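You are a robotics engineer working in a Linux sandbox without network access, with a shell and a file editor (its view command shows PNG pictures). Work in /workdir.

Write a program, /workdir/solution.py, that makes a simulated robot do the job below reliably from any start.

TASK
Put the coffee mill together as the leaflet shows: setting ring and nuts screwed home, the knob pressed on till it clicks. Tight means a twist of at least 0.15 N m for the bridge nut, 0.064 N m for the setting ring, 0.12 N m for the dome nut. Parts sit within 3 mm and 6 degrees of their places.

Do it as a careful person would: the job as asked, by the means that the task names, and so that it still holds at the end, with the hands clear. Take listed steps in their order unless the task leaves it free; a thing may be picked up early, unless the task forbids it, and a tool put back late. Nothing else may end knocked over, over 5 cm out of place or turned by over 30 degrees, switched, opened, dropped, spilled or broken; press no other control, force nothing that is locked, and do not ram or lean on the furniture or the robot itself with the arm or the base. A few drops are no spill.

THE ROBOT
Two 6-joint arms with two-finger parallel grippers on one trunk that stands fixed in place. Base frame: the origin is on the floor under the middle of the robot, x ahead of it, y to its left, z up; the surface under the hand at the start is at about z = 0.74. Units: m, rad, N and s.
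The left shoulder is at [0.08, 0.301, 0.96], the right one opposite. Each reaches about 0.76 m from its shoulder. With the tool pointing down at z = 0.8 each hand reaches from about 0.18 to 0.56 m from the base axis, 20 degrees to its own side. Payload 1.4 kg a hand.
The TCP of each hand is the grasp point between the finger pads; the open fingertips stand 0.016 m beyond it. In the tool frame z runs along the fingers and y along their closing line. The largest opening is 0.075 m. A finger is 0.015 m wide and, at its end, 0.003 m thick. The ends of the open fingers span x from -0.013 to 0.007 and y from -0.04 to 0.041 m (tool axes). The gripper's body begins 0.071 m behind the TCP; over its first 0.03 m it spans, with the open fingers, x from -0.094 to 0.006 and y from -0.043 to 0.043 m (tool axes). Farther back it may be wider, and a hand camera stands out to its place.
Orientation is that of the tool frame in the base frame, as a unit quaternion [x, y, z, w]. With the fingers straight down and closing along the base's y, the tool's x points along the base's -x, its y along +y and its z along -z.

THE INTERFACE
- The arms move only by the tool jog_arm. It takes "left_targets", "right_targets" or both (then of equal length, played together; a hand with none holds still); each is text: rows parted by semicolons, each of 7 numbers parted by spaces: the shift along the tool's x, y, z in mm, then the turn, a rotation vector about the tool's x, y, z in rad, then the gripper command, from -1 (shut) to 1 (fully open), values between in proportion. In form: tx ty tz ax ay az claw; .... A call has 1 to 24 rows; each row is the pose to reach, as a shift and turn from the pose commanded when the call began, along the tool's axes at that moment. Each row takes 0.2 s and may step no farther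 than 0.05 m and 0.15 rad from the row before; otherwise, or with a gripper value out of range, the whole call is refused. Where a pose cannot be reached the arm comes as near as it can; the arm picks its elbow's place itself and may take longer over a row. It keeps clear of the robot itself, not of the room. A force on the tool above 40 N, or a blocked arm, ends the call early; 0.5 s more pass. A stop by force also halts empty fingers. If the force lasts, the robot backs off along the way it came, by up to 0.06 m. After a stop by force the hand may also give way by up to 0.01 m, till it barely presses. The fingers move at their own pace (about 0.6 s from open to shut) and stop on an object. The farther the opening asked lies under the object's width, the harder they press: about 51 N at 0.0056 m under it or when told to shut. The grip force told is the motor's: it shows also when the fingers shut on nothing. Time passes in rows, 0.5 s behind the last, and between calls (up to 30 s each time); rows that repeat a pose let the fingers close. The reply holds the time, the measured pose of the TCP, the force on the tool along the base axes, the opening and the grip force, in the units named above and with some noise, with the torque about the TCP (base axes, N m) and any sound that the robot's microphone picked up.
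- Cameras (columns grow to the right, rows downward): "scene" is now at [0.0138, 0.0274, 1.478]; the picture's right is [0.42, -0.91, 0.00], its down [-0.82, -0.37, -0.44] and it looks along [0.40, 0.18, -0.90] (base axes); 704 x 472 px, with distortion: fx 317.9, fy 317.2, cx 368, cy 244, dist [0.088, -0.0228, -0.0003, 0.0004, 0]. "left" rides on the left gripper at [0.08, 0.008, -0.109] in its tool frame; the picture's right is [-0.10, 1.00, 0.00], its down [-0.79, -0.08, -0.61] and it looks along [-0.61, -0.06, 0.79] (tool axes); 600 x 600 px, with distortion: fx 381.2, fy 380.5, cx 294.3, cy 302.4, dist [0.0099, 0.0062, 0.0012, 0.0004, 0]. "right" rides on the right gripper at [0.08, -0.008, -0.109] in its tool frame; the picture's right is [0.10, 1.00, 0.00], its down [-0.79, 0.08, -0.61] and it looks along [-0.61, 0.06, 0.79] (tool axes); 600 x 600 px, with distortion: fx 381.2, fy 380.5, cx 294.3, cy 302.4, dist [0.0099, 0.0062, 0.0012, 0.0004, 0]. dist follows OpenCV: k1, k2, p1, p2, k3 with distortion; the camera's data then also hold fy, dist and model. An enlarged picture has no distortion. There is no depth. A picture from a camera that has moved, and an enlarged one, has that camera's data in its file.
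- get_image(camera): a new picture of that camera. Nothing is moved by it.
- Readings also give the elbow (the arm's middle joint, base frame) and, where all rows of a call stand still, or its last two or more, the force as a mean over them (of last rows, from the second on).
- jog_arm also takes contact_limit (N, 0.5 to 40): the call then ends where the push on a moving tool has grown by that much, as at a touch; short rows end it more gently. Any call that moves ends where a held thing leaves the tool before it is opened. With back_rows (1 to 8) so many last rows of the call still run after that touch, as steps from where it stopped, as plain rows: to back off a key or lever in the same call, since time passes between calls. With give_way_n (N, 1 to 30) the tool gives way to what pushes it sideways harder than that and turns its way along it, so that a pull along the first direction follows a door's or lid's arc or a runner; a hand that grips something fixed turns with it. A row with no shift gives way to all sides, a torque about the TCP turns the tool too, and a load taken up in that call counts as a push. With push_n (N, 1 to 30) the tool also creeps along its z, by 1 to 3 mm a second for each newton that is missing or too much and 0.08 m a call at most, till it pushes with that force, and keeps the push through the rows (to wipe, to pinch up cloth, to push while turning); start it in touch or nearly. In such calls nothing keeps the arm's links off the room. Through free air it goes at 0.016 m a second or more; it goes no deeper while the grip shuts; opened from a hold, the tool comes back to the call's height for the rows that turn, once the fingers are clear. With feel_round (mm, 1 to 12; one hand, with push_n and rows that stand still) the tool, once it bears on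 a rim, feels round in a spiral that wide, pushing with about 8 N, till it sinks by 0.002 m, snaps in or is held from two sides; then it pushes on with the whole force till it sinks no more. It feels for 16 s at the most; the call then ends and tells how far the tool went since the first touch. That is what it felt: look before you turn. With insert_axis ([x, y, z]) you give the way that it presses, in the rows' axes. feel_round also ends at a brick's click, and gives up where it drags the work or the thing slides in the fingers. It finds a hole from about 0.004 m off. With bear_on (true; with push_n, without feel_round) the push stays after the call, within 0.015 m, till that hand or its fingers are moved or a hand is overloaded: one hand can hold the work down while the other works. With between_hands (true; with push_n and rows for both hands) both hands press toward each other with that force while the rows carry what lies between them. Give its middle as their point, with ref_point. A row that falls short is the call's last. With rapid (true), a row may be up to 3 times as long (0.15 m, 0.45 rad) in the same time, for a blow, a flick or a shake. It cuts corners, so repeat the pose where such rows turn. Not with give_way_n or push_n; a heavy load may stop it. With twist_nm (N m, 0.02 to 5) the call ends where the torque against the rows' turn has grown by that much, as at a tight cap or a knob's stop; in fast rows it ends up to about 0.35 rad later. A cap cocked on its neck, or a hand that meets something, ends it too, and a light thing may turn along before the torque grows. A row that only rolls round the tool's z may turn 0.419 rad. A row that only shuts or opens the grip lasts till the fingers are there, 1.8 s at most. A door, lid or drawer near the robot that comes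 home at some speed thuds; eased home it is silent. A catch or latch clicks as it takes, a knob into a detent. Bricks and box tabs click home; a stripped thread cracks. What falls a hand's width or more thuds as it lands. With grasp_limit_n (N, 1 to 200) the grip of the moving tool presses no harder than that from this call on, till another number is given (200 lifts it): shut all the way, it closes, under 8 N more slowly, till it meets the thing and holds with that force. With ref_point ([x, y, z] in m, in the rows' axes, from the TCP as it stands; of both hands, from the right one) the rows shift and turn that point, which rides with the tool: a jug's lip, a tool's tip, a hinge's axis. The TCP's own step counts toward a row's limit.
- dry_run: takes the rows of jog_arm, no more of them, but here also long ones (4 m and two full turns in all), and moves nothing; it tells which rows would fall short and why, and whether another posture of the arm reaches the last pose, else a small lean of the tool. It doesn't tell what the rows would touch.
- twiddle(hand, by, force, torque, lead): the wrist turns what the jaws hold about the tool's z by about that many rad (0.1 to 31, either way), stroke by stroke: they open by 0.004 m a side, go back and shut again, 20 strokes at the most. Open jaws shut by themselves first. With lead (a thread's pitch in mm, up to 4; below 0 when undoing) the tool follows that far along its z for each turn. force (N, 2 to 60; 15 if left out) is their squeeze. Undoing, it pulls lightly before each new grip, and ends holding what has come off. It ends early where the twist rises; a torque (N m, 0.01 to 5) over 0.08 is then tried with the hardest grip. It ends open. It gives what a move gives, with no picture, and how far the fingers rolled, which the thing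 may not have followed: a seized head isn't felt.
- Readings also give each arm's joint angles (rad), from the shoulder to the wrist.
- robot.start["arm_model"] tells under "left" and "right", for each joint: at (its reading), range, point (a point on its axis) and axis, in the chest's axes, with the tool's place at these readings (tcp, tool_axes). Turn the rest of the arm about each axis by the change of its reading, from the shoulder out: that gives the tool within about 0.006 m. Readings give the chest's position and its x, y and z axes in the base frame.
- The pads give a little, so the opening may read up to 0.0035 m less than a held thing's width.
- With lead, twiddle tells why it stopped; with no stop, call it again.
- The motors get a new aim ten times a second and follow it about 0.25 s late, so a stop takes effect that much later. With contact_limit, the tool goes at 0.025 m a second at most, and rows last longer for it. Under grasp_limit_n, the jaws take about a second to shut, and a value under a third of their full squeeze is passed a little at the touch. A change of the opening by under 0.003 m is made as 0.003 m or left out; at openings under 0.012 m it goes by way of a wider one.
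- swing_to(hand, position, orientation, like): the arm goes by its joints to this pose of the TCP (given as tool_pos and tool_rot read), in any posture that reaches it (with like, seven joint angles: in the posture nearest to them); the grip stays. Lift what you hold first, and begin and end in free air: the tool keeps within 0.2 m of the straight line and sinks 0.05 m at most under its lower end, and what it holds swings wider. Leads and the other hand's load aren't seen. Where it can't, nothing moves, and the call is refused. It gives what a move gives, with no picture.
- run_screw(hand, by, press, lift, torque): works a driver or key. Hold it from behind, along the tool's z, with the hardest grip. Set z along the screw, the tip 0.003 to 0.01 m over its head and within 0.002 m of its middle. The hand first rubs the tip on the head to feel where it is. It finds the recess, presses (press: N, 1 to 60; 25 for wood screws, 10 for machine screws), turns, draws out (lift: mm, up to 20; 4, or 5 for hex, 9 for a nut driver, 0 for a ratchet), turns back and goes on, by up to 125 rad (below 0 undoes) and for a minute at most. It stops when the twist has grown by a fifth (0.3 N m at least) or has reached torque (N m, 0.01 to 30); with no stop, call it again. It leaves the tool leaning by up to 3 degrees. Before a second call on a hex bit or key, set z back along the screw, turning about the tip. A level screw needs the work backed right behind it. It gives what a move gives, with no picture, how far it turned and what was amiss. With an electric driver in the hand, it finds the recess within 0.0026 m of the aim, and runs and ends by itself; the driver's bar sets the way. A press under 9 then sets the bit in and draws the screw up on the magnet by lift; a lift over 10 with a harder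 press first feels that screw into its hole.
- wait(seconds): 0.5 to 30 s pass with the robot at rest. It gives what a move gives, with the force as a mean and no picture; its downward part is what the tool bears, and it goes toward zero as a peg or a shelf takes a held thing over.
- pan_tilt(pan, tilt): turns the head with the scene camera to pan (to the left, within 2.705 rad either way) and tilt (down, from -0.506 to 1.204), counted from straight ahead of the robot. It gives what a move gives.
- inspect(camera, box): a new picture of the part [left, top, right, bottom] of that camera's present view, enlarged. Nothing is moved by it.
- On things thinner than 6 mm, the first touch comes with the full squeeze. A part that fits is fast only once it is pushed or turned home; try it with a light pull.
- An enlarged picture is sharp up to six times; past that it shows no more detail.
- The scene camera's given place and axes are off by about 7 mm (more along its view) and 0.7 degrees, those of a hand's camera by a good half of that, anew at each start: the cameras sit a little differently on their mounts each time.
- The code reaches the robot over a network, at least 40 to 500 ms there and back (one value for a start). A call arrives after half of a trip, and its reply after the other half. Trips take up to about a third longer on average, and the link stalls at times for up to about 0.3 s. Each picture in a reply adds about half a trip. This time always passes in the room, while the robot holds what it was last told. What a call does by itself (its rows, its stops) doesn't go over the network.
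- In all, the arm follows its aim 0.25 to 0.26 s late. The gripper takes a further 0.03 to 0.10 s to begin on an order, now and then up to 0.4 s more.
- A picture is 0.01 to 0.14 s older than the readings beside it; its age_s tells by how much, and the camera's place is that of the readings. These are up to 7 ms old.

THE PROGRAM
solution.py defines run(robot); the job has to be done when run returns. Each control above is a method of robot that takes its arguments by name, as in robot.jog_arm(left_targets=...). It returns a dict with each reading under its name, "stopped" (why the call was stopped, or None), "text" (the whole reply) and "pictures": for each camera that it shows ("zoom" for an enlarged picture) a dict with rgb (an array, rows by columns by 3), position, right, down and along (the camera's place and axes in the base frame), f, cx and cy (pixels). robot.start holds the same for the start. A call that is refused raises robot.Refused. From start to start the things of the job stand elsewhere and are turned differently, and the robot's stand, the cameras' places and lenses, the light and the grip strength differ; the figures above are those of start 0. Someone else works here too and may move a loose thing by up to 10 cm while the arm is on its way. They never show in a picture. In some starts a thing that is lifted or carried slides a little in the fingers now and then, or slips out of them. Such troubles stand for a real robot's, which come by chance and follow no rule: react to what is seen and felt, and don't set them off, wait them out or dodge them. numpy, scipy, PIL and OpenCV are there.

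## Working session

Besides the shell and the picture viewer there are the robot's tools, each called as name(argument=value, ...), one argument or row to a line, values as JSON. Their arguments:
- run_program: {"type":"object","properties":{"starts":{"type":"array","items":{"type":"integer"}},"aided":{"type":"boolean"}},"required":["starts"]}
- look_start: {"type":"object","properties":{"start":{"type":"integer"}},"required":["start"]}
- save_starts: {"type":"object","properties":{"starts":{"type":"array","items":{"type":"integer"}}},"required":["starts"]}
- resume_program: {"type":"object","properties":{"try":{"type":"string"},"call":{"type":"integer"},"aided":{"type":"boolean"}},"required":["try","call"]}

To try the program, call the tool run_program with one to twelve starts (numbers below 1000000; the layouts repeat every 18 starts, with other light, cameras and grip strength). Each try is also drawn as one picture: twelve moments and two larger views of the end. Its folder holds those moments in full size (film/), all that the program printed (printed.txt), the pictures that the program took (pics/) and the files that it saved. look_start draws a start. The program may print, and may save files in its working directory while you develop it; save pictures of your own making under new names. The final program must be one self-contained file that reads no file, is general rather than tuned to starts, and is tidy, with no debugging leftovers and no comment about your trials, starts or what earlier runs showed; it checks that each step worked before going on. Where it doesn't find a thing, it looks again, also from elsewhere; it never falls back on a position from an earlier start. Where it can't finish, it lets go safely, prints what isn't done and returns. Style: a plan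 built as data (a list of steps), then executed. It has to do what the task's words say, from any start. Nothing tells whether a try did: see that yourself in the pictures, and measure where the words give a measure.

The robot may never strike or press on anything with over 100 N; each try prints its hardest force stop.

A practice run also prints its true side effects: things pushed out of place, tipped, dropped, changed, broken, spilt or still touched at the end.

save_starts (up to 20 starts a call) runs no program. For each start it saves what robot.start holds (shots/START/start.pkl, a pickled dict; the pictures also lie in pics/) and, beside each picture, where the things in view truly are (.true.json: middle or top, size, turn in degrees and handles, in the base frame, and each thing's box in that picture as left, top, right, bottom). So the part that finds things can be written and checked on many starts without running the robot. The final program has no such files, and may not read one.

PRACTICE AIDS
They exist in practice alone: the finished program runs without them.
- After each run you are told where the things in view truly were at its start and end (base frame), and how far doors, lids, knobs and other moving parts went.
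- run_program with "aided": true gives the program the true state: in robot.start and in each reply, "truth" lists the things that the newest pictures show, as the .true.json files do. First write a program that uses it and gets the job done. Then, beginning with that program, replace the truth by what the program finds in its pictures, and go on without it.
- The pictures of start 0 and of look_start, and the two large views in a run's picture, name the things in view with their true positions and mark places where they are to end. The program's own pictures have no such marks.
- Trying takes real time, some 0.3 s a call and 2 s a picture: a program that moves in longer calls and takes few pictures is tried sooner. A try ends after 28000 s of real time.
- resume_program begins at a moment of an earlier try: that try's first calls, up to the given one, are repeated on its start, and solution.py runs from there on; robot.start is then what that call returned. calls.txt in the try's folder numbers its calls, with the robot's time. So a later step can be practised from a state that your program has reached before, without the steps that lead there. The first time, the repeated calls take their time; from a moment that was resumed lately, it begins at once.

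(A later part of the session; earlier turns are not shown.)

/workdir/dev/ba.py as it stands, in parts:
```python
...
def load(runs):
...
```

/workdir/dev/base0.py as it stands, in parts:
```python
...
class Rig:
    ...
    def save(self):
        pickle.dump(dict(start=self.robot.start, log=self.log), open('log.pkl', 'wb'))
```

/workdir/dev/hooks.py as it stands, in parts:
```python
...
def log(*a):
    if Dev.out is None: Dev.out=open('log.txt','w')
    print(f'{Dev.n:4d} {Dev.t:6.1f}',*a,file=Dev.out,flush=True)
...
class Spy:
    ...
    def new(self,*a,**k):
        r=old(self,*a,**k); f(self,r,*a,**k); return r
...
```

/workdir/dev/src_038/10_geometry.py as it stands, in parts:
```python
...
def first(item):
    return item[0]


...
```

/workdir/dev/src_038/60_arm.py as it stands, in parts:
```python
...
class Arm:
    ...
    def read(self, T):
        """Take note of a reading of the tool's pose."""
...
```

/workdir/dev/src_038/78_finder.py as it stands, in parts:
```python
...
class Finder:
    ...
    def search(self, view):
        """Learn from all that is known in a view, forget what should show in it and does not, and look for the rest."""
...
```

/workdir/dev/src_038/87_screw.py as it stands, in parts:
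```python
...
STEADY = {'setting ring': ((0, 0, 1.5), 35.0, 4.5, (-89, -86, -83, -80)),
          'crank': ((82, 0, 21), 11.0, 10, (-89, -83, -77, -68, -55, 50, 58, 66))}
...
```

```bash
cd /workdir && cat > dev/ring.py <<'E'
import re,glob,sys,pickle,numpy as np
def seqs(run):
    on=False; cur=None; out=[]
    for l in open(run+'/log.txt'):
        p=l.split()
        if len(p)<3: continue
        if p[2]=='STEP': on=p[3]=='12'
        if on and p[2]=='OVER': m=re.findall(r'\((\d+), (\S+?)\.0\)',l); cur=[(int(p[0]),int(m[0][1]),int(m[1][1]))]; out.append(cur)
        if on and p[2]=='TWIST': ld=[float(x) for x in re.search(r'lead \[(.*?)\]',l)[1].split()]; cur.append((round(float(p[-2])*1e4),round(float(p[3])*100),round(-ld[5]-6.8)))
    return out
for run in sorted(glob.glob('runs/03[678]_*')):
    s=seqs(run)
    if not s: continue
    n,r,sp=s[-1][0]; after=None
    for c in pickle.load(open(run+'/calls.pkl','rb')):
        t={x['name']:x['yaw'] for x in c.get('reply',{}).get('truth') or []}
        if c['n']>n and 'setting ring' in t and 'burr spindle' in t: after=t; break
    w=lambda a:int((a+180)%360-180)
    print(run[-3:],len(s),'rel',*[w(x[0][2]-x[0][1]) for x in s[-2:]],w(after['burr spindle']-after['setting ring']),'ring moved',w(after['setting ring']-r),'n',len(s[-1])-1,'o',s[-1][-1][0],*[f'{b}/{c}' for a,b,c in s[-1][1:][-7:]])
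E
python3 dev/ring.py
```

```text
147 19 rel -99 -35 -35 ring moved 0 n 2 o 59 8/10 22/31
148 9 rel -13 165 165 ring moved 0 n 2 o 48 9/9 15/29
149 10 rel 75 96 96 ring moved 0 n 2 o 53 13/11 21/22
150 32 rel 64 109 109 ring moved 0 n 31 o 48 -6/13 -3/15 8/25 13/27 9/34 10/38 13/30
151 10 rel -15 -6 -6 ring moved 0 n 2 o 61 9/8 17/26
152 11 rel 55 -134 -133 ring moved 0 n 6 o 48 3/4 8/14 14/20 5/28 14/26 15/27
153 10 rel 103 143 143 ring moved 0 n 2 o 59 12/12 21/28
156 10 rel -72 -32 -32 ring moved 0 n 2 o 60 11/10 21/25
154 11 rel -168 -115 -115 ring moved 0 n 3 o 69 4/10 13/26 16/23
155 10 rel 136 172 172 ring moved 0 n 2 o 65 7/9 24/26
158 10 rel 126 -101 -101 ring moved 0 n 2 o 57 13/11 26/32
159 10 rel 15 32 32 ring moved 0 n 2 o 50 10/13 15/19
160 9 rel -15 165 165 ring moved 0 n 24 o 49 8/13 8/16 8/19 11/19 9/21 13/24 20/32
161 22 rel 118 156 156 ring moved 0 n 2 o 51 11/8 21/29
162 18 rel 77 139 139 ring moved 0 n 3 o 67 1/8 16/25 13/29
163 10 rel -43 -24 -24 ring moved 0 n 3 o 67 6/8 15/26 16/27
164 11 rel -54 -12 -12 ring moved 0 n 29 o 48 0/9 5/16 -1/23 6/27 11/27 11/28 18/29
167 10 rel 43 63 63 ring moved 0 n 2 o 52 15/10 17/23
174 12 rel 166 -151 -151 ring moved 0 n 34 o 48 10/19 9/22 10/19 9/24 9/25 13/27 18/30
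175 13 rel 174 174 174 ring moved 0 n 33 o 51 2/21 7/23 10/25 8/25 10/28 11/26 14/28
181 10 rel -167 -133 -133 ring moved 0 n 7 o 49 1/8 -1/18 6/16 4/13 6/18 15/24 17/31
183 9 rel 95 -113 -113 ring moved 0 n 3 o 48 6/10 16/29 18/30
184 9 rel -15 164 165 ring moved 0 n 14 o 48 9/18 6/18 9/19 11/21 8/19 10/26 13/19
185 9 rel -106 72 72 ring moved 0 n 4 o 50 10/10 7/17 11/20 20/23
187 10 rel 97 158 158 ring moved 0 n 3 o 60 8/11 11/24 20/22
188 10 rel 80 -100 -100 ring moved 0 n 3 o 47 1/7 11/21 14/25
189 26 rel 31 34 34 ring moved 0 n 11 o 70 4/35 6/28 11/32 11/30 8/33 10/29 15/25
191 10 rel -14 39 39 ring moved 0 n 3 o 65 8/9 13/23 11/26
193 9 rel -18 144 144 ring moved 0 n 13 o 49 -1/2 -2/6 -2/1 2/12 6/14 14/18 17/28
195 10 rel -13 55 55 ring moved 0 n 2 o 57 10/12 21/24
211 44 rel 165 165 165 ring moved 0 n 32 o 48 -13/-1 -8/4 1/11 4/17 11/20 9/22 14/30
```

```bash
cd /workdir && cat > dev/ring2.py <<'E'
import re,glob,sys,pickle,numpy as np
w=lambda a:int((a+180)%360-180)
for run in sorted(glob.glob('runs/03[678]_*')):
    L=open(run+'/log.txt').read().splitlines(); b={int(l.split()[3]):int(l.split()[0]) for l in L if ' STEP ' in l}
    if 13 not in b: continue
    st=[int(l.split()[0]) for l in L if ' STEADY ' in l][0]; rel=[]; z=[]
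    for c in pickle.load(open(run+'/calls.pkl','rb')):
        t={x['name']:x for x in c.get('reply',{}).get('truth') or []}
        if st<c['n'] and 'setting ring' in t and 'burr spindle' in t:
            r=w(t['burr spindle']['yaw']-t['setting ring']['yaw'])
            if c['n']<=b[13]: rel.append(r); z.append(t['setting ring']['centre'][2]); last=t['setting ring']
            end=r
    d=[(x+90)%360-90 for x in np.diff(rel)]; d=[x for x in d if abs(x)>1]
    print(run[-3:],rel[0],*d,'sum',sum(d),'final',rel[-1],'end',end,z[0],z[-1])
print(last)
E
python3 dev/ring2.py
```

```text
147 -34 104 19 100 -13 103 -14 103 -12 2 2 2 -14 102 -11 102 -12 102 -13 102 -14 103 -11 102 -13 101 -12 102 -12 2 2 2 2 -16 104 -14 104 -15 102 -12 65 sum 1426 final -35 end -34 0.877 0.872
148 164 165 21 164 15 164 16 164 8 4 166 16 164 15 165 15 164 14 sum 1440 final 164 end 165 0.877 0.872
149 97 -4 155 8 172 8 171 8 172 8 172 8 172 8 172 8 172 8 21 sum 1439 final 96 end 96 0.877 0.872
150 109 68 -23 68 24 2 2 2 -15 68 24 2 2 2 2 2 2 2 2 2 2 2 2 2 2 67 -25 2 2 2 2 2 2 2 2 2 2 2 2 2 2 2 67 -27 2 2 2 2 2 2 2 2 2 2 2 2 2 2 2 68 -28 2 2 2 2 2 2 2 2 2 2 2 2 2 2 2 2 69 -26 2 2 2 2 2 2 2 2 2 2 2 2 2 2 2 67 -28 2 2 2 2 2 2 2 2 2 2 2 2 2 2 2 2 2 67 -28 2 2 2 2 -13 68 24 2 2 2 -15 69 24 2 2 2 -14 69 23 66 24 2 2 2 -13 68 24 2 2 2 -13 67 24 2 2 2 -14 68 24 2 2 2 -14 45 -8 2 sum 1276 final 106 end 104 0.877 0.872
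151 -6 134 24 158 28 160 30 155 21 159 22 158 21 159 21 160 21 9 sum 1440 final -6 end -6 0.877 0.872
152 -123 3 178 3 2 2 2 2 2 -14 176 2 178 2 177 2 178 2 177 2 2 2 2 2 -15 178 171 sum 1418 final -129 end -129 0.877 0.872
153 142 134 8 172 8 172 8 172 8 172 8 173 7 172 8 171 8 39 sum 1440 final 143 end 143 0.877 0.872
156 -32 135 15 164 14 163 12 163 16 164 16 164 16 164 16 164 15 40 sum 1441 final -33 end -33 0.877 0.872
154 -115 169 138 2 178 2 178 2 177 2 178 2 2 2 2 2 2 -15 178 3 177 3 54 sum 1438 final -115 end -118 0.877 0.872
155 171 161 137 2 24 158 22 159 22 158 22 158 21 159 22 158 22 36 sum 1441 final 171 end 171 0.877 0.872
158 -100 175 2 2 2 2 2 2 2 2 2 2 2 2 2 177 2 178 2 178 2 178 179 3 178 2 133 sum 1413 final -101 end -100 0.877 0.872
159 32 164 178 2 178 2 178 2 178 2 178 2 177 2 177 17 sum 1437 final 32 end 32 0.877 0.872
160 -169 -2 149 15 163 14 160 16 164 16 163 16 164 16 165 15 164 16 2 2 2 2 2 2 sum 1426 final -169 end -169 0.877 0.872
161 155 -2 123 99 90 89 90 90 -6 -21 2 -15 126 -28 2 2 -14 126 90 90 -28 2 2 -13 125 90 -28 2 -14 126 90 90 -27 2 2 2 2 2 2 2 2 2 2 2 2 2 38 sum 1414 final 156 end 156 0.877 0.872
162 138 22 90 90 2 90 2 91 89 2 2 2 -14 91 90 90 90 90 90 90 90 90 91 61 sum 1431 final 139 end 139 0.877 0.872
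163 -23 153 4 181 181 180 180 27 153 180 27 153 20 sum 1439 final -23 end -23 0.877 0.872
164 -11 137 2 178 3 176 3 2 2 2 2 2 -14 177 2 178 3 177 3 177 2 178 2 43 -10 2 sum 1429 final -18 end -17 0.877 0.872
167 63 -2 162 2 178 178 2 178 179 2 178 2 178 2 178 21 sum 1438 final 64 end 64 0.877 0.872
174 -150 167 133 16 164 16 3 2 -15 166 16 2 2 2 2 2 2 2 2 2 2 2 2 2 2 166 163 -21 167 16 164 16 43 -10 2 2 sum 1404 final -151 end -151 0.877 0.872
175 174 180 180 180 182 182 183 185 166 -6 2 sum 1434 final 174 end 173 0.877 0.872
181 -133 -2 154 177 178 176 178 2 178 2 178 2 178 2 33 sum 1436 final -134 end -134 0.877 0.872
183 -114 182 208 181 182 -2 182 -2 182 -2 181 151 sum 1443 final -113 end -114 0.877 0.872
184 -177 -4 165 2 178 2 177 2 178 2 178 2 178 2 178 2 177 2 2 2 2 2 2 sum 1431 final -177 end -178 0.877 0.872
185 75 171 9 171 9 171 9 171 8 172 8 172 8 172 8 171 7 2 sum 1439 final 75 end 73 0.877 0.872
187 157 166 125 14 163 13 165 15 164 15 165 15 165 15 165 15 61 sum 1441 final 158 end 158 0.877 0.872
188 -101 182 181 2 2 2 -15 184 -2 182 -2 182 -2 183 -2 182 -2 180 sum 1437 final -100 end -101 0.877 0.872
189 40 140 142 144 -18 144 144 -18 144 144 -18 145 143 -19 144 79 -3 -6 2 7 -7 2 2 -7 2 -8 3 -8 3 -7 2 2 -9 4 sum 1414 final 40 end 40 0.877 0.872
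191 39 155 -30 160 22 159 21 158 22 159 22 159 21 159 21 159 21 53 sum 1441 final 39 end 39 0.877 0.872
193 144 26 174 181 181 181 180 180 181 162 sum 1446 final 144 end 143 0.877 0.872
195 54 171 -2 171 123 10 172 7 172 8 172 8 172 8 172 9 68 sum 1441 final 56 end 55 0.877 0.872
211 164 149 180 181 -2 182 -2 182 -2 182 181 181 32 -2 3 -2 sum 1443 final 165 end 163 0.877 0.872
{'name': 'setting ring', 'centre': [0.381, 0.134, 0.872], 'size': [0.036, 0.036, 0.009], 'yaw': -154.0, 'tilt': 0, 'foot_top_z': [0.867, 0.876]}
```

```bash
cd /workdir && cat > dev/ring3.py <<'E'
import re,glob,sys,pickle,numpy as np,collections
w=lambda a:int((a+180)%360-180)
S=collections.defaultdict(list); F=collections.defaultdict(list)
for run in sorted(glob.glob('runs/%s_*'%(sys.argv[1] if len(sys.argv)>1 else '03[678]'))):
    L=open(run+'/log.txt').read().splitlines(); b={int(l.split()[3]):int(l.split()[0]) for l in L if ' STEP ' in l}
    calls={c['n']:c for c in pickle.load(open(run+'/calls.pkl','rb')) if 'reply' in c}
    tw={int(l.split()[0]):(float(l.split()[3]),abs(float(re.search(r'lead \[(.*?)\]',l)[1].split()[5]))/100-.068,float(l.split()[-2])*1e4) for l in L if ' TWIST ' in l}
    for k,name,base in((9,'bridge nut','mill case'),(10,'bridge nut','mill case'),(12,'setting ring','burr spindle'),(15,'dome nut','burr spindle')):
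        if k+1 not in b: continue
        n0=[int(l.split()[0]) for l in L if ' OVER ' in l and int(l.split()[0])>b[k]][0]; rel={}
        tool=np.array(calls[n0]['reply']['left_tool_pos']); at=None
        for n,c in calls.items():
            T=c['reply'].get('truth') or []; a=[x for x in T if x['name']==name and np.hypot(*(tool-x['centre'])[:2])<.04]; o=[x for x in T if x['name']==base]
            if n>=n0-2 and a and o: rel[n]=w(o[0]['yaw']-a[0]['yaw'])
        r0=rel[min(rel)]; F[name].append(f"{run[-3:]}:{w(rel[max(n for n in rel if n<=b[k+1])]-r0)}/{w(rel[max(rel)]-r0)}")
        last=[n for n in tw if b[k]<n<=b[k+1] and n in rel]
        z=lambda n:[x for x in calls[n]['reply']['truth'] if x['name']==name and np.hypot(*(tool-x['centre'])[:2])<.04][0]['centre'][2]
        S[name]+=[(w(rel[n]-r0),*tw[n]) for n in last if z(n)<=z(last[-1])]
for k,v in F.items(): print(k,*v)
pickle.dump(dict(S),open('/tmp/S.pkl','wb'))
a=np.array(S['setting ring']); a=a[a[:,3]<54]
for lo,hi in((-170,-40),(-40,-25),(-25,-18),(-18,-13),(-13,-10),(-10,-8),(-8,-6),(-6,-4),(-4,-2),(-2,0),(0,3)):
    x=a[(a[:,0]>=lo)&(a[:,0]<hi)]
    if len(x): print(lo,hi,len(x),np.percentile(x[:,1],[10,50,90,100]).round(2),np.percentile(x[:,2],[10,50,90]).round(2))
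E
python3 dev/ring3.py
```

```text
bridge nut 145:12/12 147:11/10 147:11/10 148:9/8 148:9/9 149:12/11 149:11/11 150:15/13 150:12/11 151:13/13 151:11/11 152:12/11 152:10/9 153:11/10 153:13/12 156:12/11 156:13/13 154:13/11 154:11/10 155:12/12 155:13/12 158:7/6 158:13/12 159:13/12 159:12/12 160:13/11 160:10/10 161:15/14 161:14/14 162:12/12 162:10/10 163:15/15 163:11/10 164:13/12 164:11/10 167:11/11 167:12/11 174:14/13 174:10/10 175:14/13 175:11/9 181:14/13 181:9/8 183:11/11 183:11/10 184:12/12 184:10/10 185:12/11 185:11/11 187:13/12 187:10/10 188:11/10 188:10/9 189:12/10 189:11/10 191:12/12 191:13/12 193:13/13 193:11/10 195:11/10 195:12/12 211:12/9 211:11/9
setting ring 147:-1/0 148:0/1 149:-1/-1 150:-3/-5 151:0/0 152:-5/-5 153:1/1 156:0/0 154:0/-3 155:0/0 158:-1/0 159:0/0 160:0/0 161:1/1 162:1/1 163:0/0 164:-7/-6 167:1/1 174:-1/-1 175:0/-1 181:-1/-1 183:1/0 184:0/-1 185:0/-2 187:1/1 188:1/0 189:0/0 191:0/0 193:0/-1 195:2/1 211:1/-1
dome nut 147:99/99 148:114/115 150:103/103 151:98/98 152:95/96 153:106/106 154:89/89 155:120/120 158:101/101 160:103/102 161:107/108 162:97/97 163:104/104 164:104/104 167:99/98 174:118/118 181:100/100 183:104/103 184:117/117 185:112/112 187:122/122 188:85/85 189:136/136 191:121/120 193:114/113 195:114/114 211:123/122
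-170 -40 64 [-0.02  0.01  0.04  0.07] [0.06 0.14 0.21]
-40 -25 16 [-0.02  0.01  0.04  0.04] [0.04 0.16 0.23]
-25 -18 8 [-0.03  0.02  0.05  0.06] [0.06 0.08 0.12]
-18 -13 9 [0.02 0.06 0.08 0.09] [0.07 0.13 0.15]
-13 -10 14 [-0.12  0.02  0.07  0.09] [0.   0.13 0.19]
-10 -8 27 [-0.13 -0.01  0.08  0.11] [-0.01  0.13  0.24]
-8 -6 33 [-0.14  0.    0.11  0.14] [0.01 0.14 0.25]
-6 -4 17 [0.08 0.1  0.15 0.18] [0.17 0.23 0.31]
-4 -2 8 [0.08 0.09 0.11 0.13] [0.14 0.25 0.27]
-2 0 26 [-0.11  0.08  0.15  0.36] [-0.03  0.17  0.29]
0 3 54 [0.01 0.14 0.2  0.27] [0.06 0.21 0.29]
```

```bash
cd /workdir && cat > dev/ring4.py <<'E'
import re,glob,sys,pickle,numpy as np,collections
from PIL import Image,ImageDraw
w=lambda a:int((a+180)%360-180)
im=Image.new('RGB',(1200,420),'white'); d=ImageDraw.Draw(im); rs=np.random.RandomState(1); first=collections.defaultdict(list)
for j in range(3):
    for y in np.arange(-.1,.51,.1): d.line([j*400,350-y*650,j*400+390,350-y*650],fill=(200,200,200)); d.text((j*400,350-y*650),f'{y:.1f}',fill=0)
    for x in range(-50,21,10): d.line([j*400+270+x*5,0,j*400+270+x*5,420],fill=(200,200,200)); d.text((j*400+270+x*5,405),str(x),fill=0)
for run in sorted(glob.glob('runs/03[678]_*')):
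    L=open(run+'/log.txt').read().splitlines(); b={int(l.split()[3]):int(l.split()[0]) for l in L if ' STEP ' in l}
    calls={c['n']:c for c in pickle.load(open(run+'/calls.pkl','rb')) if 'reply' in c}
    tw={int(l.split()[0]):float(l.split()[3]) for l in L if ' TWIST ' in l}
    for j,k,name,base in((0,9,'bridge nut','mill case'),(1,12,'setting ring','burr spindle'),(2,15,'dome nut','burr spindle')):
        if k+1 not in b: continue
        ov=[int(l.split()[0]) for l in L if ' OVER ' in l and b[k+1]>int(l.split()[0])>b[k]]; rel={}
        tool=np.array(calls[ov[0]]['reply']['left_tool_pos']); ps=[int(l.split()[0]) for l in L if ' PASSED ' in l and b[k+1]>int(l.split()[0])>b[k]][-1]
        for n,c in calls.items():
            T=c['reply'].get('truth') or []; a=[x for x in T if x['name']==name and np.hypot(*(tool-x['centre'])[:2])<.04]; o=[x for x in T if x['name']==base]
            if n>=ps and a and o: rel[n]=w(o[0]['yaw']-a[0]['yaw'])
        r0=rel[min(rel)]; first[name].append(w(rel[max(rel)]-r0))
        pts=[(j*400+270+5*w(rel[n]-r0-(0,0,110)[j]),350-650*tw[n]) for n in tw if ov[-1]<n<=b[k+1] and n in rel]; col=tuple(rs.randint(0,220,3))
        pts=[p for p in pts if p[0]>j*400]; d.line(pts,fill=col); d.ellipse([pts[-1][0]-3,pts[-1][1]-3,pts[-1][0]+3,pts[-1][1]+3],fill=col)
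im.save('/tmp/m.png'); print(dict(first))
E
python3 dev/ring4.py
```

```text
{'bridge nut': [12, 10, 9, 11, 13, 13, 11, 12, 11, 11, 12, 8, 12, 11, 14, 12, 15, 12, 11, 13, 13, 13, 11, 12, 12, 12, 10, 10, 12, 13, 10, 9], 'setting ring': [1, 0, -1, -5, 0, -6, 1, -1, -3, -1, 1, 1, 0, 1, 1, 1, -6, 1, -1, -1, 0, 0, -1, -2, 0, 0, -1, 0, -1, -1, -1], 'dome nut': [99, 115, 103, 98, 95, 106, 90, 121, 101, 101, 108, 97, 104, 104, 98, 118, 100, 103, 118, 113, 122, 85, 136, 119, 112, 115, 122]}
```

View /tmp/m.png

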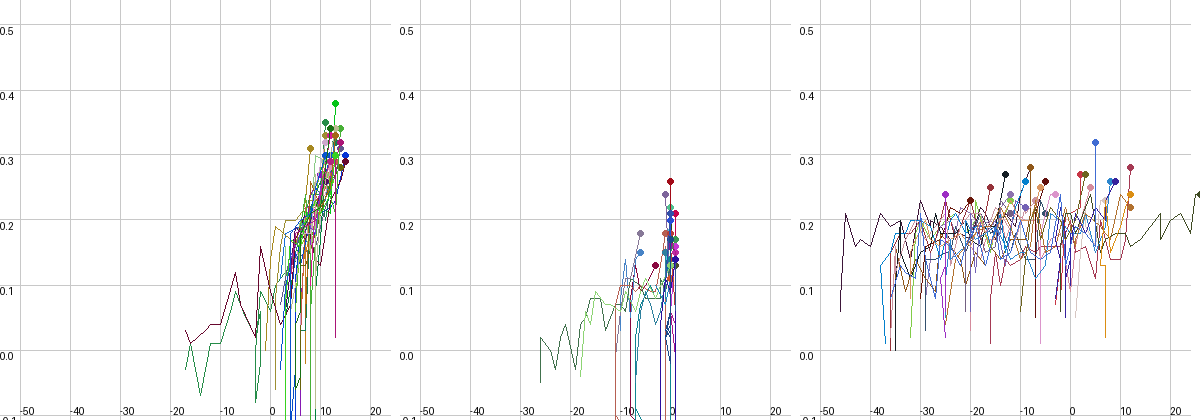

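```bash
cd /workdir; grep -l -i "crack" runs/*/log.txt runs/*/printed.txt 2>/dev/null | head; cat > dev/ring5.py <<'E'
import re,glob,sys,pickle,numpy as np
w=lambda a:((a+180)%360-180)
for r in sys.argv[1:]:
    run=glob.glob('runs/*start'+r)[-1]
    L=open(run+'/log.txt').read().splitlines(); b={int(l.split()[3]):int(l.split()[0]) for l in L if ' STEP ' in l}
    calls={c['n']:c for c in pickle.load(open(run+'/calls.pkl','rb')) if 'reply' in c}; b[19]=9999
    for k,name,base in((10,'bridge nut','mill case'),(12,'setting ring','burr spindle')):
        n0=[int(l.split()[0]) for l in L if ' OVER ' in l and int(l.split()[0])>b[k]][0]; rel={}; tool=np.array(calls[n0]['reply']['left_tool_pos'])
        for n,c in calls.items():
            T=c['reply'].get('truth') or []; a=[x for x in T if x['name']==name and np.hypot(*(tool-x['centre'])[:2])<.04]; o=[x for x in T if x['name']==base]
            if n>=n0-2 and a and o: rel[n]=w(o[0]['yaw']-a[0]['yaw'])
        r0=rel[min(rel)]; print(r,name,*[f"{j}:"+'/'.join(f'{np.mean(x):.1f}' for x in np.array_split([w(v-r0) for n,v in rel.items() if b[j]<n<=b[j+1]],2) if len(x)) for j in range(k+1,19) if j+1 in b and j in b])
E
python3 dev/ring5.py 154 185 211 150 189 158 183
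```

```text
154 bridge nut 11:11.0/11.0 12:11.0/11.0 13:11.0/11.0 14:11.0/10.9 15:10.0/10.0 16:10.0/10.0 17:10.0/10.0 18:10.0/10.0
154 setting ring 13:0.0/0.0 14:-2.6/-3.0 15:-2.7/-2.7 16:-2.0/-2.2 17:-3.0/-3.0 18:-3.0/-3.0
185 bridge nut 11:11.0/11.0 12:11.0/11.0 13:11.0/11.0 14:11.0/11.0 15:11.0/11.0 16:11.0/11.0 17:11.0/11.0 18:11.0/11.0
185 setting ring 13:0.0/0.0 14:-1.4/-2.0 15:-2.4/-2.3 16:-3.0/-2.7 17:-2.0/-2.0 18:-2.0/-2.0
211 bridge nut 11:11.0/11.0 12:10.8/10.0 13:10.0/10.0 14:10.0/10.0 15:10.0/9.6 16:9.0/9.0 17:9.0/9.0 18:9.0/9.0
211 setting ring 13:1.0/1.0 14:0.1/-0.1 15:-0.8/-0.4 16:0.0/-0.1 17:0.0/-1.0 18:-1.0/-1.0
150 bridge nut 11:12.0/12.0 12:11.8/11.0 13:11.0/11.0 14:11.0/11.0 15:11.0/11.0 16:11.0/11.0 17:11.0/11.0 18:11.0/11.0
150 setting ring 13:-3.0/-3.0 14:-4.6/-5.0 15:-5.3/-5.3 16:-5.0/-5.0 17:-5.0/-5.1 18:-5.0/-5.0
189 bridge nut 11:11.0/11.0 12:11.0/11.0 13:11.0/11.0 14:11.0/11.0 15:10.6/10.0 16:10.0/10.0 17:10.0/10.0 18:10.0/10.0
189 setting ring 13:0.0/0.0 14:0.5/0.6 15:0.0/0.0 16:0.0/0.2 17:0.0/0.0 18:0.0/0.0
158 bridge nut 11:13.0/13.0 12:13.0/13.0 13:13.0/13.0 14:13.0/13.0 15:13.0/12.0 16:12.0/12.0 17:12.0/12.0 18:12.0/12.0
158 setting ring 13:-1.0/-1.0 14:-0.2/-0.1 15:-0.7/-0.8 16:-0.9/-0.2 17:-1.0/-0.2 18:0.0/0.0
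183 bridge nut 11:11.0/11.0 12:11.0/11.0 13:11.0/11.0 14:11.0/11.0 15:10.5/10.0 16:10.0/10.0 17:10.0/10.0 18:10.0/10.0
183 setting ring 13:1.0/0.8 14:0.0/-0.2 15:-0.6/-0.3 16:0.0/0.0 17:0.0/-0.1 18:0.0/0.0
```

```bash
cd /workdir && wc -l src/* && cat src/87_screw.py
```

```text
    12 src/00_head.py
    89 src/10_geometry.py
    99 src/20_mesh.py
   189 src/30_view.py
    80 src/35_kinematics.py
    83 src/40_shapes.py
    65 src/42_hand.py
    29 src/45_rest.py
   102 src/50_belief.py
   139 src/55_match.py
   100 src/60_arm.py
   136 src/62_world.py
   203 src/65_rig.py
   153 src/70_eyes.py
   224 src/72_search.py
   124 src/75_holds.py
   134 src/77_route.py
   136 src/78_finder.py
   138 src/80_hands.py
   364 src/85_mill.py
   241 src/87_screw.py
    77 src/90_plan.py
  2917 total
# ---------------------------------------------------------------- turning things on their axis

class Turning:
    """The left hand stands upright over a step's axis, its fingertips at a height, and turns what it pinches there."""

    def __init__(self, mill, step, body, width, tips):
        self.mill, self.rig, self.eyes, self.world, self.step = mill, mill.rig, mill.eyes, mill.world, step
        self.arm, self.helper = self.world.arms['left'], self.world.arms['right']
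        self.body, self.width, self.opening, self.tips = body, width, width + 0.010, tips
        self.engaged, self.higher = [], 0.0
        T = self.tool(0)
        self.rolls = np.arange(-24, 25) * 0.1 - inverse(self.arm.hand, T)[5]
        self.tools = np.array([T @ turn(z=roll) for roll in self.rolls])
        self.reached = np.array([leeway(self.arm.solve(tool)) > 0.08 for tool in self.tools])
        things = self.world.obstacles(self.arm, mill.case, arms=False)
        self.reached = self.clear_of(things[things[:, 2] > T[2, 3] - TIP + 0.003])
        self.first, self.last = self.widest(self.reached)

    def tool(self, roll):
        """The tool's pose at this roll, which counts clockwise."""
        place = self.mill.place(self.step, self.tips()) @ shift(z=TIP + self.higher)
        return pose(swing(UP, place[:3, 2]) @ DOWN[:3, :3], place[:3, 3]) @ turn(z=roll)

    def clear_of(self, obstacles):
        """Which rolls are reached with the hand clear of these obstacles."""
        def clear(tool):
            fingers, rest = self.world.clearance(self.arm.hand, tool, self.opening, obstacles, floor=False)
            return fingers > 0.0025 and rest > 0.012
        return np.array([reached and clear(tool) for tool, reached in zip(self.tools, self.reached)])

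    def widest(self, free):
        """The ends of the longest stroke within the free rolls."""
        runs = [list(rolls) for good, rolls in itertools.groupby(range(len(free)), free.__getitem__) if good]
        best = max(runs, key=len, default=[0])
        return self.rolls[best[0]], self.rolls[best[-1]]

    def rolled(self):
        middle = (self.first + self.last) / 2
        return middle + yaw_of(inv(self.tool(middle)) @ self.arm.T)

    def roll(self, to, pitch=0.0, pace=1.7):
        """Turn about the axis. Where the robot will not go, the strokes are cut short from then on."""
        now = self.rolled()
        rolls = np.linspace(now, to, int(abs(to - now)) + 2)[1:]
        whole = self.rig.glide(self.arm, *(self.tool(roll) @ shift(z=pitch * abs(roll - now) / (2 * np.pi)) for roll in rolls),
                               pace=pace, rapid=pace > 1)
        if self.rig.fell_short():
            within = min if to > now else max
            self.first, self.last = [within(end, self.rolled() - 0.15 * np.sign(to - now)) for end in (self.first, self.last)]
        return whole

    def come_down(self, roll):
        if abs(self.last - self.first) < 0.5:
            raise Trouble(f'the {self.body.name} is out of reach')
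        self.rig.travel(self.arm, self.arm.nearest(shift(z=0.035) @ self.tool(roll)), self.opening)
        self.mill.expect(self.eyes.look(self.arm), self.world[self.step.name])
        self.engaged.append((self.arm, self.opening))
        self.rig.glide(self.arm, self.tool(roll), pace=0.3)

    def look(self):
        body = self.world[self.step.name]
        self.mill.on_axis(self.step, 0.8 * MM)
        self.mill.case.unsettle((0.5 * MM, 0.5 * MM, 0), (0, 0, 0.008))
        self.eyes.take_in(self.eyes.picture(self.arm.hand, apply(body.T, body.shape.corners), 300))

    def regrip(self, roll, squeeze):
        """Take hold anew at this roll. Fingers that shut on something wider than the part try again higher up."""
        rig, arm = self.rig, self.arm
        for _ in range(3):
            if not arm.asked:
                rig.grip(arm, self.opening, relaxed=True)
                self.roll(roll)
            self.look()
            roll = np.clip(roll, *sorted((self.first, self.last)))
            rig.settle(arm, self.tool(roll), tolerances=(1.5 * MM, 1.5 * MM, 1.3 * MM, 0.03, 0.03, 0.06))
            rig.grip(arm, 0.0, squeeze)
            if arm.opening < self.width - 0.0045:
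                raise Lost(self.body, 'is not between the fingers')
            if arm.opening < max(self.width, 0.008) + 0.002:
                return
            self.higher += 0.002
        raise Trouble(f'the fingers shut on something wider than the {self.body.name}')

    def end_at(self, roll):
        self.roll(roll, pace=0.6)
        self.rig.settle(self.arm, self.tool(roll), tolerances=(2.5 * MM, 2.5 * MM, 2.5 * MM, 0.05, 0.05, 0.012))

    def __enter__(self):
        return self

    def __exit__(self, *_):
        for arm, opening in reversed(self.engaged):
            self.rig.grip(arm, opening, relaxed=True)
            self.rig.glide(arm, shift(z=0.042) @ arm.T, pace=0.4)

    def square(self, yaw):
        """Turn the spindle until its square is in line with yaw. Fingers that shut on its corners try again askew."""
        middle = (self.first + self.last) / 2
        roll = middle + wrap(yaw_of(self.tool(middle)) - yaw, np.pi / 2)
        self.rig.park(self.helper)
        self.come_down(roll)
        for askew in (0.0, 0.7, 0.35):
            self.regrip(roll + askew * np.sign(middle - roll), 200)
            if self.arm.opening < self.width - 0.0006:
                return self.end_at(roll)
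        raise Trouble('the flats of the spindle are not found')

    def swivel(self, yaw):
        """Turn the spindle until the crank points along yaw."""
        crank, middle, most = self.world['crank'], (self.first + self.last) / 2, self.last - self.first - 0.4

        def miss():
            return np.clip(wrap(yaw_of(crank.T) - yaw), -most, most)

        self.rig.park(self.helper)
        self.come_down(middle - miss() / 2)
        self.regrip(middle - miss() / 2, 25)
        for _ in range(3):
            self.mill.sight_crank(self.arm)
            if abs(miss()) < 0.012:
                break
            before = self.rolled()
            self.end_at(np.clip(before + miss(), self.first, self.last))
            crank.respin(before - self.rolled())


# Where the other hand holds a part against the turning, how wide it is there and how far the fingers reach past it
# (mm), and their pitches (degrees).
STEADY = {'setting ring': ((0, 0, 1.5), 35.0, 4.5, (-89, -86, -83, -80)),
          'crank': ((82, 0, 21), 11.0, 10, (-89, -83, -77, -68, -55, 50, 58, 66))}


class Screwing(Turning):
    """Runs a threaded part down in strokes, with a grip that slips at the seat, and then tightens it.

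    The setting ring is held still instead, and the spindle is turned backward into it."""

    def __init__(self, mill, step):
        body = mill.world[step.name]
        self.backward = step.held == step.name
        self.sense = -1 if self.backward else 1

        def tips():
            above = np.clip(mill.offset(step)[1], 0, step.thread + 1)
            return step.seat + (max(above + 11.5, 14) if self.backward else max(above + 1, 4.5 if step.held else 3.4))

        super().__init__(mill, step, body, SQUARE if self.backward else 2 * body.shape.high[0], tips)
        self.squeeze = 200 if self.backward else 0.3 / self.width

    def widest(self, free):
        return super().widest(free)[::self.sense]

    def side_hold(self):
        """The other hand's grip, and its pose against the point it holds, that leave the longest stroke free."""
        helper, body = self.helper, self.world[self.step.held]
        point, width, depth, pitches = STEADY[body.kind]
        place = pose(None, apply(body.T, np.array(point) * MM) - UP * (self.step.thread - 1) * MM * self.backward)
        grips = [Grip(body, pose(), width, depth, pitch, 0) for pitch in np.radians(pitches)]
        for grip in grips:
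            grip.cost, grip.back = 0.0, 0.003
        holds = Holds(self.world, helper, Station(spun(place, 36), UP * 0.04), grips, self.world.obstacles(helper, arms=False))
        if body.kind == 'crank':
            holds.costs[np.abs(holds.tools[..., :3, 1] @ body.T[:3, 1]) < 0.62] = np.inf
        strokes, fingers = {}, fingers_shape(width * MM).cloud()
        while (at := holds.best()) not in strokes:
            if at is None:
                raise Trouble(f'the {body.name} cannot be held from the side')
            hand = np.vstack([apply(holds.tools[at], fingers), helper.skin(helper.solve(holds.tools[at]), width * MM)])
            strokes[at] = self.widest(self.clear_of(hand))
            holds.costs[at] += 6 / (np.ptp(strokes[at]) + 0.3) - 1.3 if np.ptp(strokes[at]) > 0.55 else np.inf
        self.first, self.last = strokes[at]
        return grips[at[1]], inv(place) @ holds.tools[at]

    def steady(self):
        """Hold a part from the side with the other hand."""
        helper, body = self.helper, self.world[self.step.held]
        point = STEADY[body.kind][0]
        grip, spin = self.side_hold()

        def tool(above):
            return pose(None, apply(body.T, np.array(point) * MM) + UP * above) @ spin

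        self.rig.park(self.arm)
        self.rig.travel(helper, helper.solve(tool(0.04)), grip.opening)
        self.engaged.append((helper, grip.opening))
        if body.kind == 'crank':
            body.unsettle(0, 0.04, np.zeros(3))
            self.mill.sight_crank(helper)
        for above in (0.036, 0.018, 0.0):
            self.rig.glide(helper, tool(above), pace=0.4)
            self.eyes.look(helper)
            self.rig.settle(helper, tool(above), tolerances=(2 * MM, 2 * MM, 1.5 * MM, 0.04, 0.04, 0.04))
        self.rig.grip(helper, 0.0, 14)
        if helper.opening < grip.width - 0.008:
            raise Lost(body, 'is not between the fingers')
        if body.kind == 'crank':
            self.rig.grip(helper, helper.opening + 0.007, relaxed=True)
            body.unsettle(0, (0, 0, 0.03), np.zeros(3))

    def twist(self):
        """The torque that the tool puts on the part (N m), less the wrist's own friction."""
        return self.sense * self.rig.reply[self.arm.hand + '_ft_torque'][2] - STICKING[5] * STIFFNESS[5]

    def tighten(self):
        """Turn on in small steps with the hardest grip, bearing down. Tells whether the torque was reached."""
        rig, arm, twists = self.rig, self.arm, [0.0]
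        self.regrip(self.first, 200)
        T, down = forward(arm.hand, arm.q), jacobian(arm.hand, arm.q)[2] * (0 if self.step.held else -4) / STIFFNESS
        for roll in np.arange(0.02, min(abs(self.last - self.first), 0.9), 0.035 if self.step.torque > 0.2 else 0.025):
            rig.command(arm, [inverse(arm.hand, T @ turn(z=self.sense * roll)) + down] * 2)
            twists.append(self.twist())
            if np.mean(twists[-2:]) > self.step.torque:
                return True
            if roll > 0.25 and max(twists) < 0.06:
                break
        return False

    def run(self):
        rig, arm, helper, step = self.rig, self.arm, self.helper, self.step
        if step.held:
            self.steady()
        else:
            rig.park(helper)
        self.come_down(self.first)
        holding, turns, needed = forward(helper.hand, helper.q), 0.0, step.thread / step.pitch
        while turns < 2 * needed + 2 and (stroke := abs(self.last - self.first) / (2 * np.pi)) > 0.07:
            if self.backward:
                sunk = shift(z=-min(turns * step.pitch, step.thread - 1) * MM) @ holding
                rig.press(helper, -1.5 * UP, inverse(helper.hand, sunk), rows=1)
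            self.regrip(self.first, self.squeeze)
            whole = self.roll(self.last, 0.0 if self.backward else step.pitch * MM) or rig.fell_short()
            turns, above = turns + stroke, self.mill.offset(step)[1]
            if whole and self.twist() + self.sense * arm.lead[5] * STIFFNESS[5] < 0.21:
                self.body.sink(np.clip(above, 0, step.pitch * stroke) * MM)
                if above > 0.6 and turns < needed + 1:
                    continue
            if self.tighten():
                return
            if self.backward:
                rig.grip(helper, 0.0, min(rig.reply[helper.hand + '_grasp_force'] + 6, 26))
        raise Trouble(f'the {step.name} does not get tight')
```

```bash
cd /workdir && cat src/90_plan.py
```

```text
# ---------------------------------------------------------------- the plan

PLAN = [
    Step('find', 'case'),
    Step('stand', 'case'),
    Step('slide', 'drawer', -39, (63.3, 54.6), drop=26),
    Step('shut', 'drawer', -39),
    Step('lower', 'ring burr', 62, (72,)),
    Step('lower', 'spindle', 53, (75, 58)),
    Step('lower', 'funnel', 72, (157, 80), 'ring burr'),
    Step('lower', 'bridge', 108, (157, 128.4)),
    Step('lower', 'bush', 110, (156.5, 147, 136, 116), 'spindle'),
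    Step('screw', 'bridge nut 1', 116.4, (128.4,), x=51, thread=6.5, pitch=1.0, torque=0.25),
    Step('screw', 'bridge nut 2', 116.4, (128.4,), x=-51, thread=6.5, pitch=1.0, torque=0.25),
    Step('lower', 'thrust washer', 125, (156.5, 147, 136), 'spindle', drop=1),
    Step('screw', 'setting ring', 127, (156.5, 147), 'spindle', thread=5.5, pitch=1.25, torque=0.115, held='setting ring'),
    Step('lower', 'lock washer', 136, (156.5, 147), 'spindle', drop=1),
    Step('key', 'crank', 138, (156.5, 147), 'spindle'),
    Step('screw', 'dome nut', 148, (156.5,), 'spindle', thread=5.5, pitch=1.0, torque=0.22, held='crank'),
    Step('press', 'knob', 148, (164.6,), 'crank', x=82),
    Step('point', 'dome nut', 153.5, guide='spindle'),
    Step('shut', 'drawer', -39),
]
ATTEMPTS = 8


def carry_out(mill, step):
    """Do a step, and whenever it goes wrong begin it anew from how things then lie, in another posture."""
    for arm in mill.world.arms.values():
        arm.shunned.clear()
    for attempt in range(ATTEMPTS):
        try:
            if step.action != 'find':
                mill.hands.finder.seek(mill.case)
                mill.regain(step)
            getattr(mill, step.action)(step)
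            mill.world[step.name].fitted = step.name != 'case'
            return
        except Trouble as trouble:
            if attempt == ATTEMPTS - 1:
                raise
            recover(mill, trouble.body if isinstance(trouble, Lost) else None, attempt > 0)


def recover(mill, lost, thoroughly):
    """Get ready for another attempt. A lost thing has to be looked for anew, unless it is already a part of the mill."""
    for arm in mill.world.arms.values():
        arm.shunned.append(arm.T)
        if thoroughly or lost is mill.case:
            with contextlib.suppress(Trouble):
                mill.rig.park(arm)
    if lost and not lost.fitted:
        lost.known = False


def withdraw(hands):
    """Put down whatever is still held, and take both hands clear."""
    for arm in sorted(hands.world.arms.values(), key=lambda arm: not arm.load):
        with contextlib.suppress(Trouble):
            if arm.load:
                hands.set_aside(arm.load)
        with contextlib.suppress(Trouble):
            hands.rig.park(arm)


def run(robot):
    rig = Rig(robot, World(robot.start))
    mill = Mill(Hands(rig, Eyes(rig)))
    left = list(PLAN)
    try:
        while left:
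            carry_out(mill, left[0])
            left.pop(0)
        print('The mill is put together.')
    except Trouble as trouble:
        print(f'Stopped, as {trouble}. Not done:', ', '.join(dict.fromkeys(step.name for step in left)))
    withdraw(mill.hands)
```

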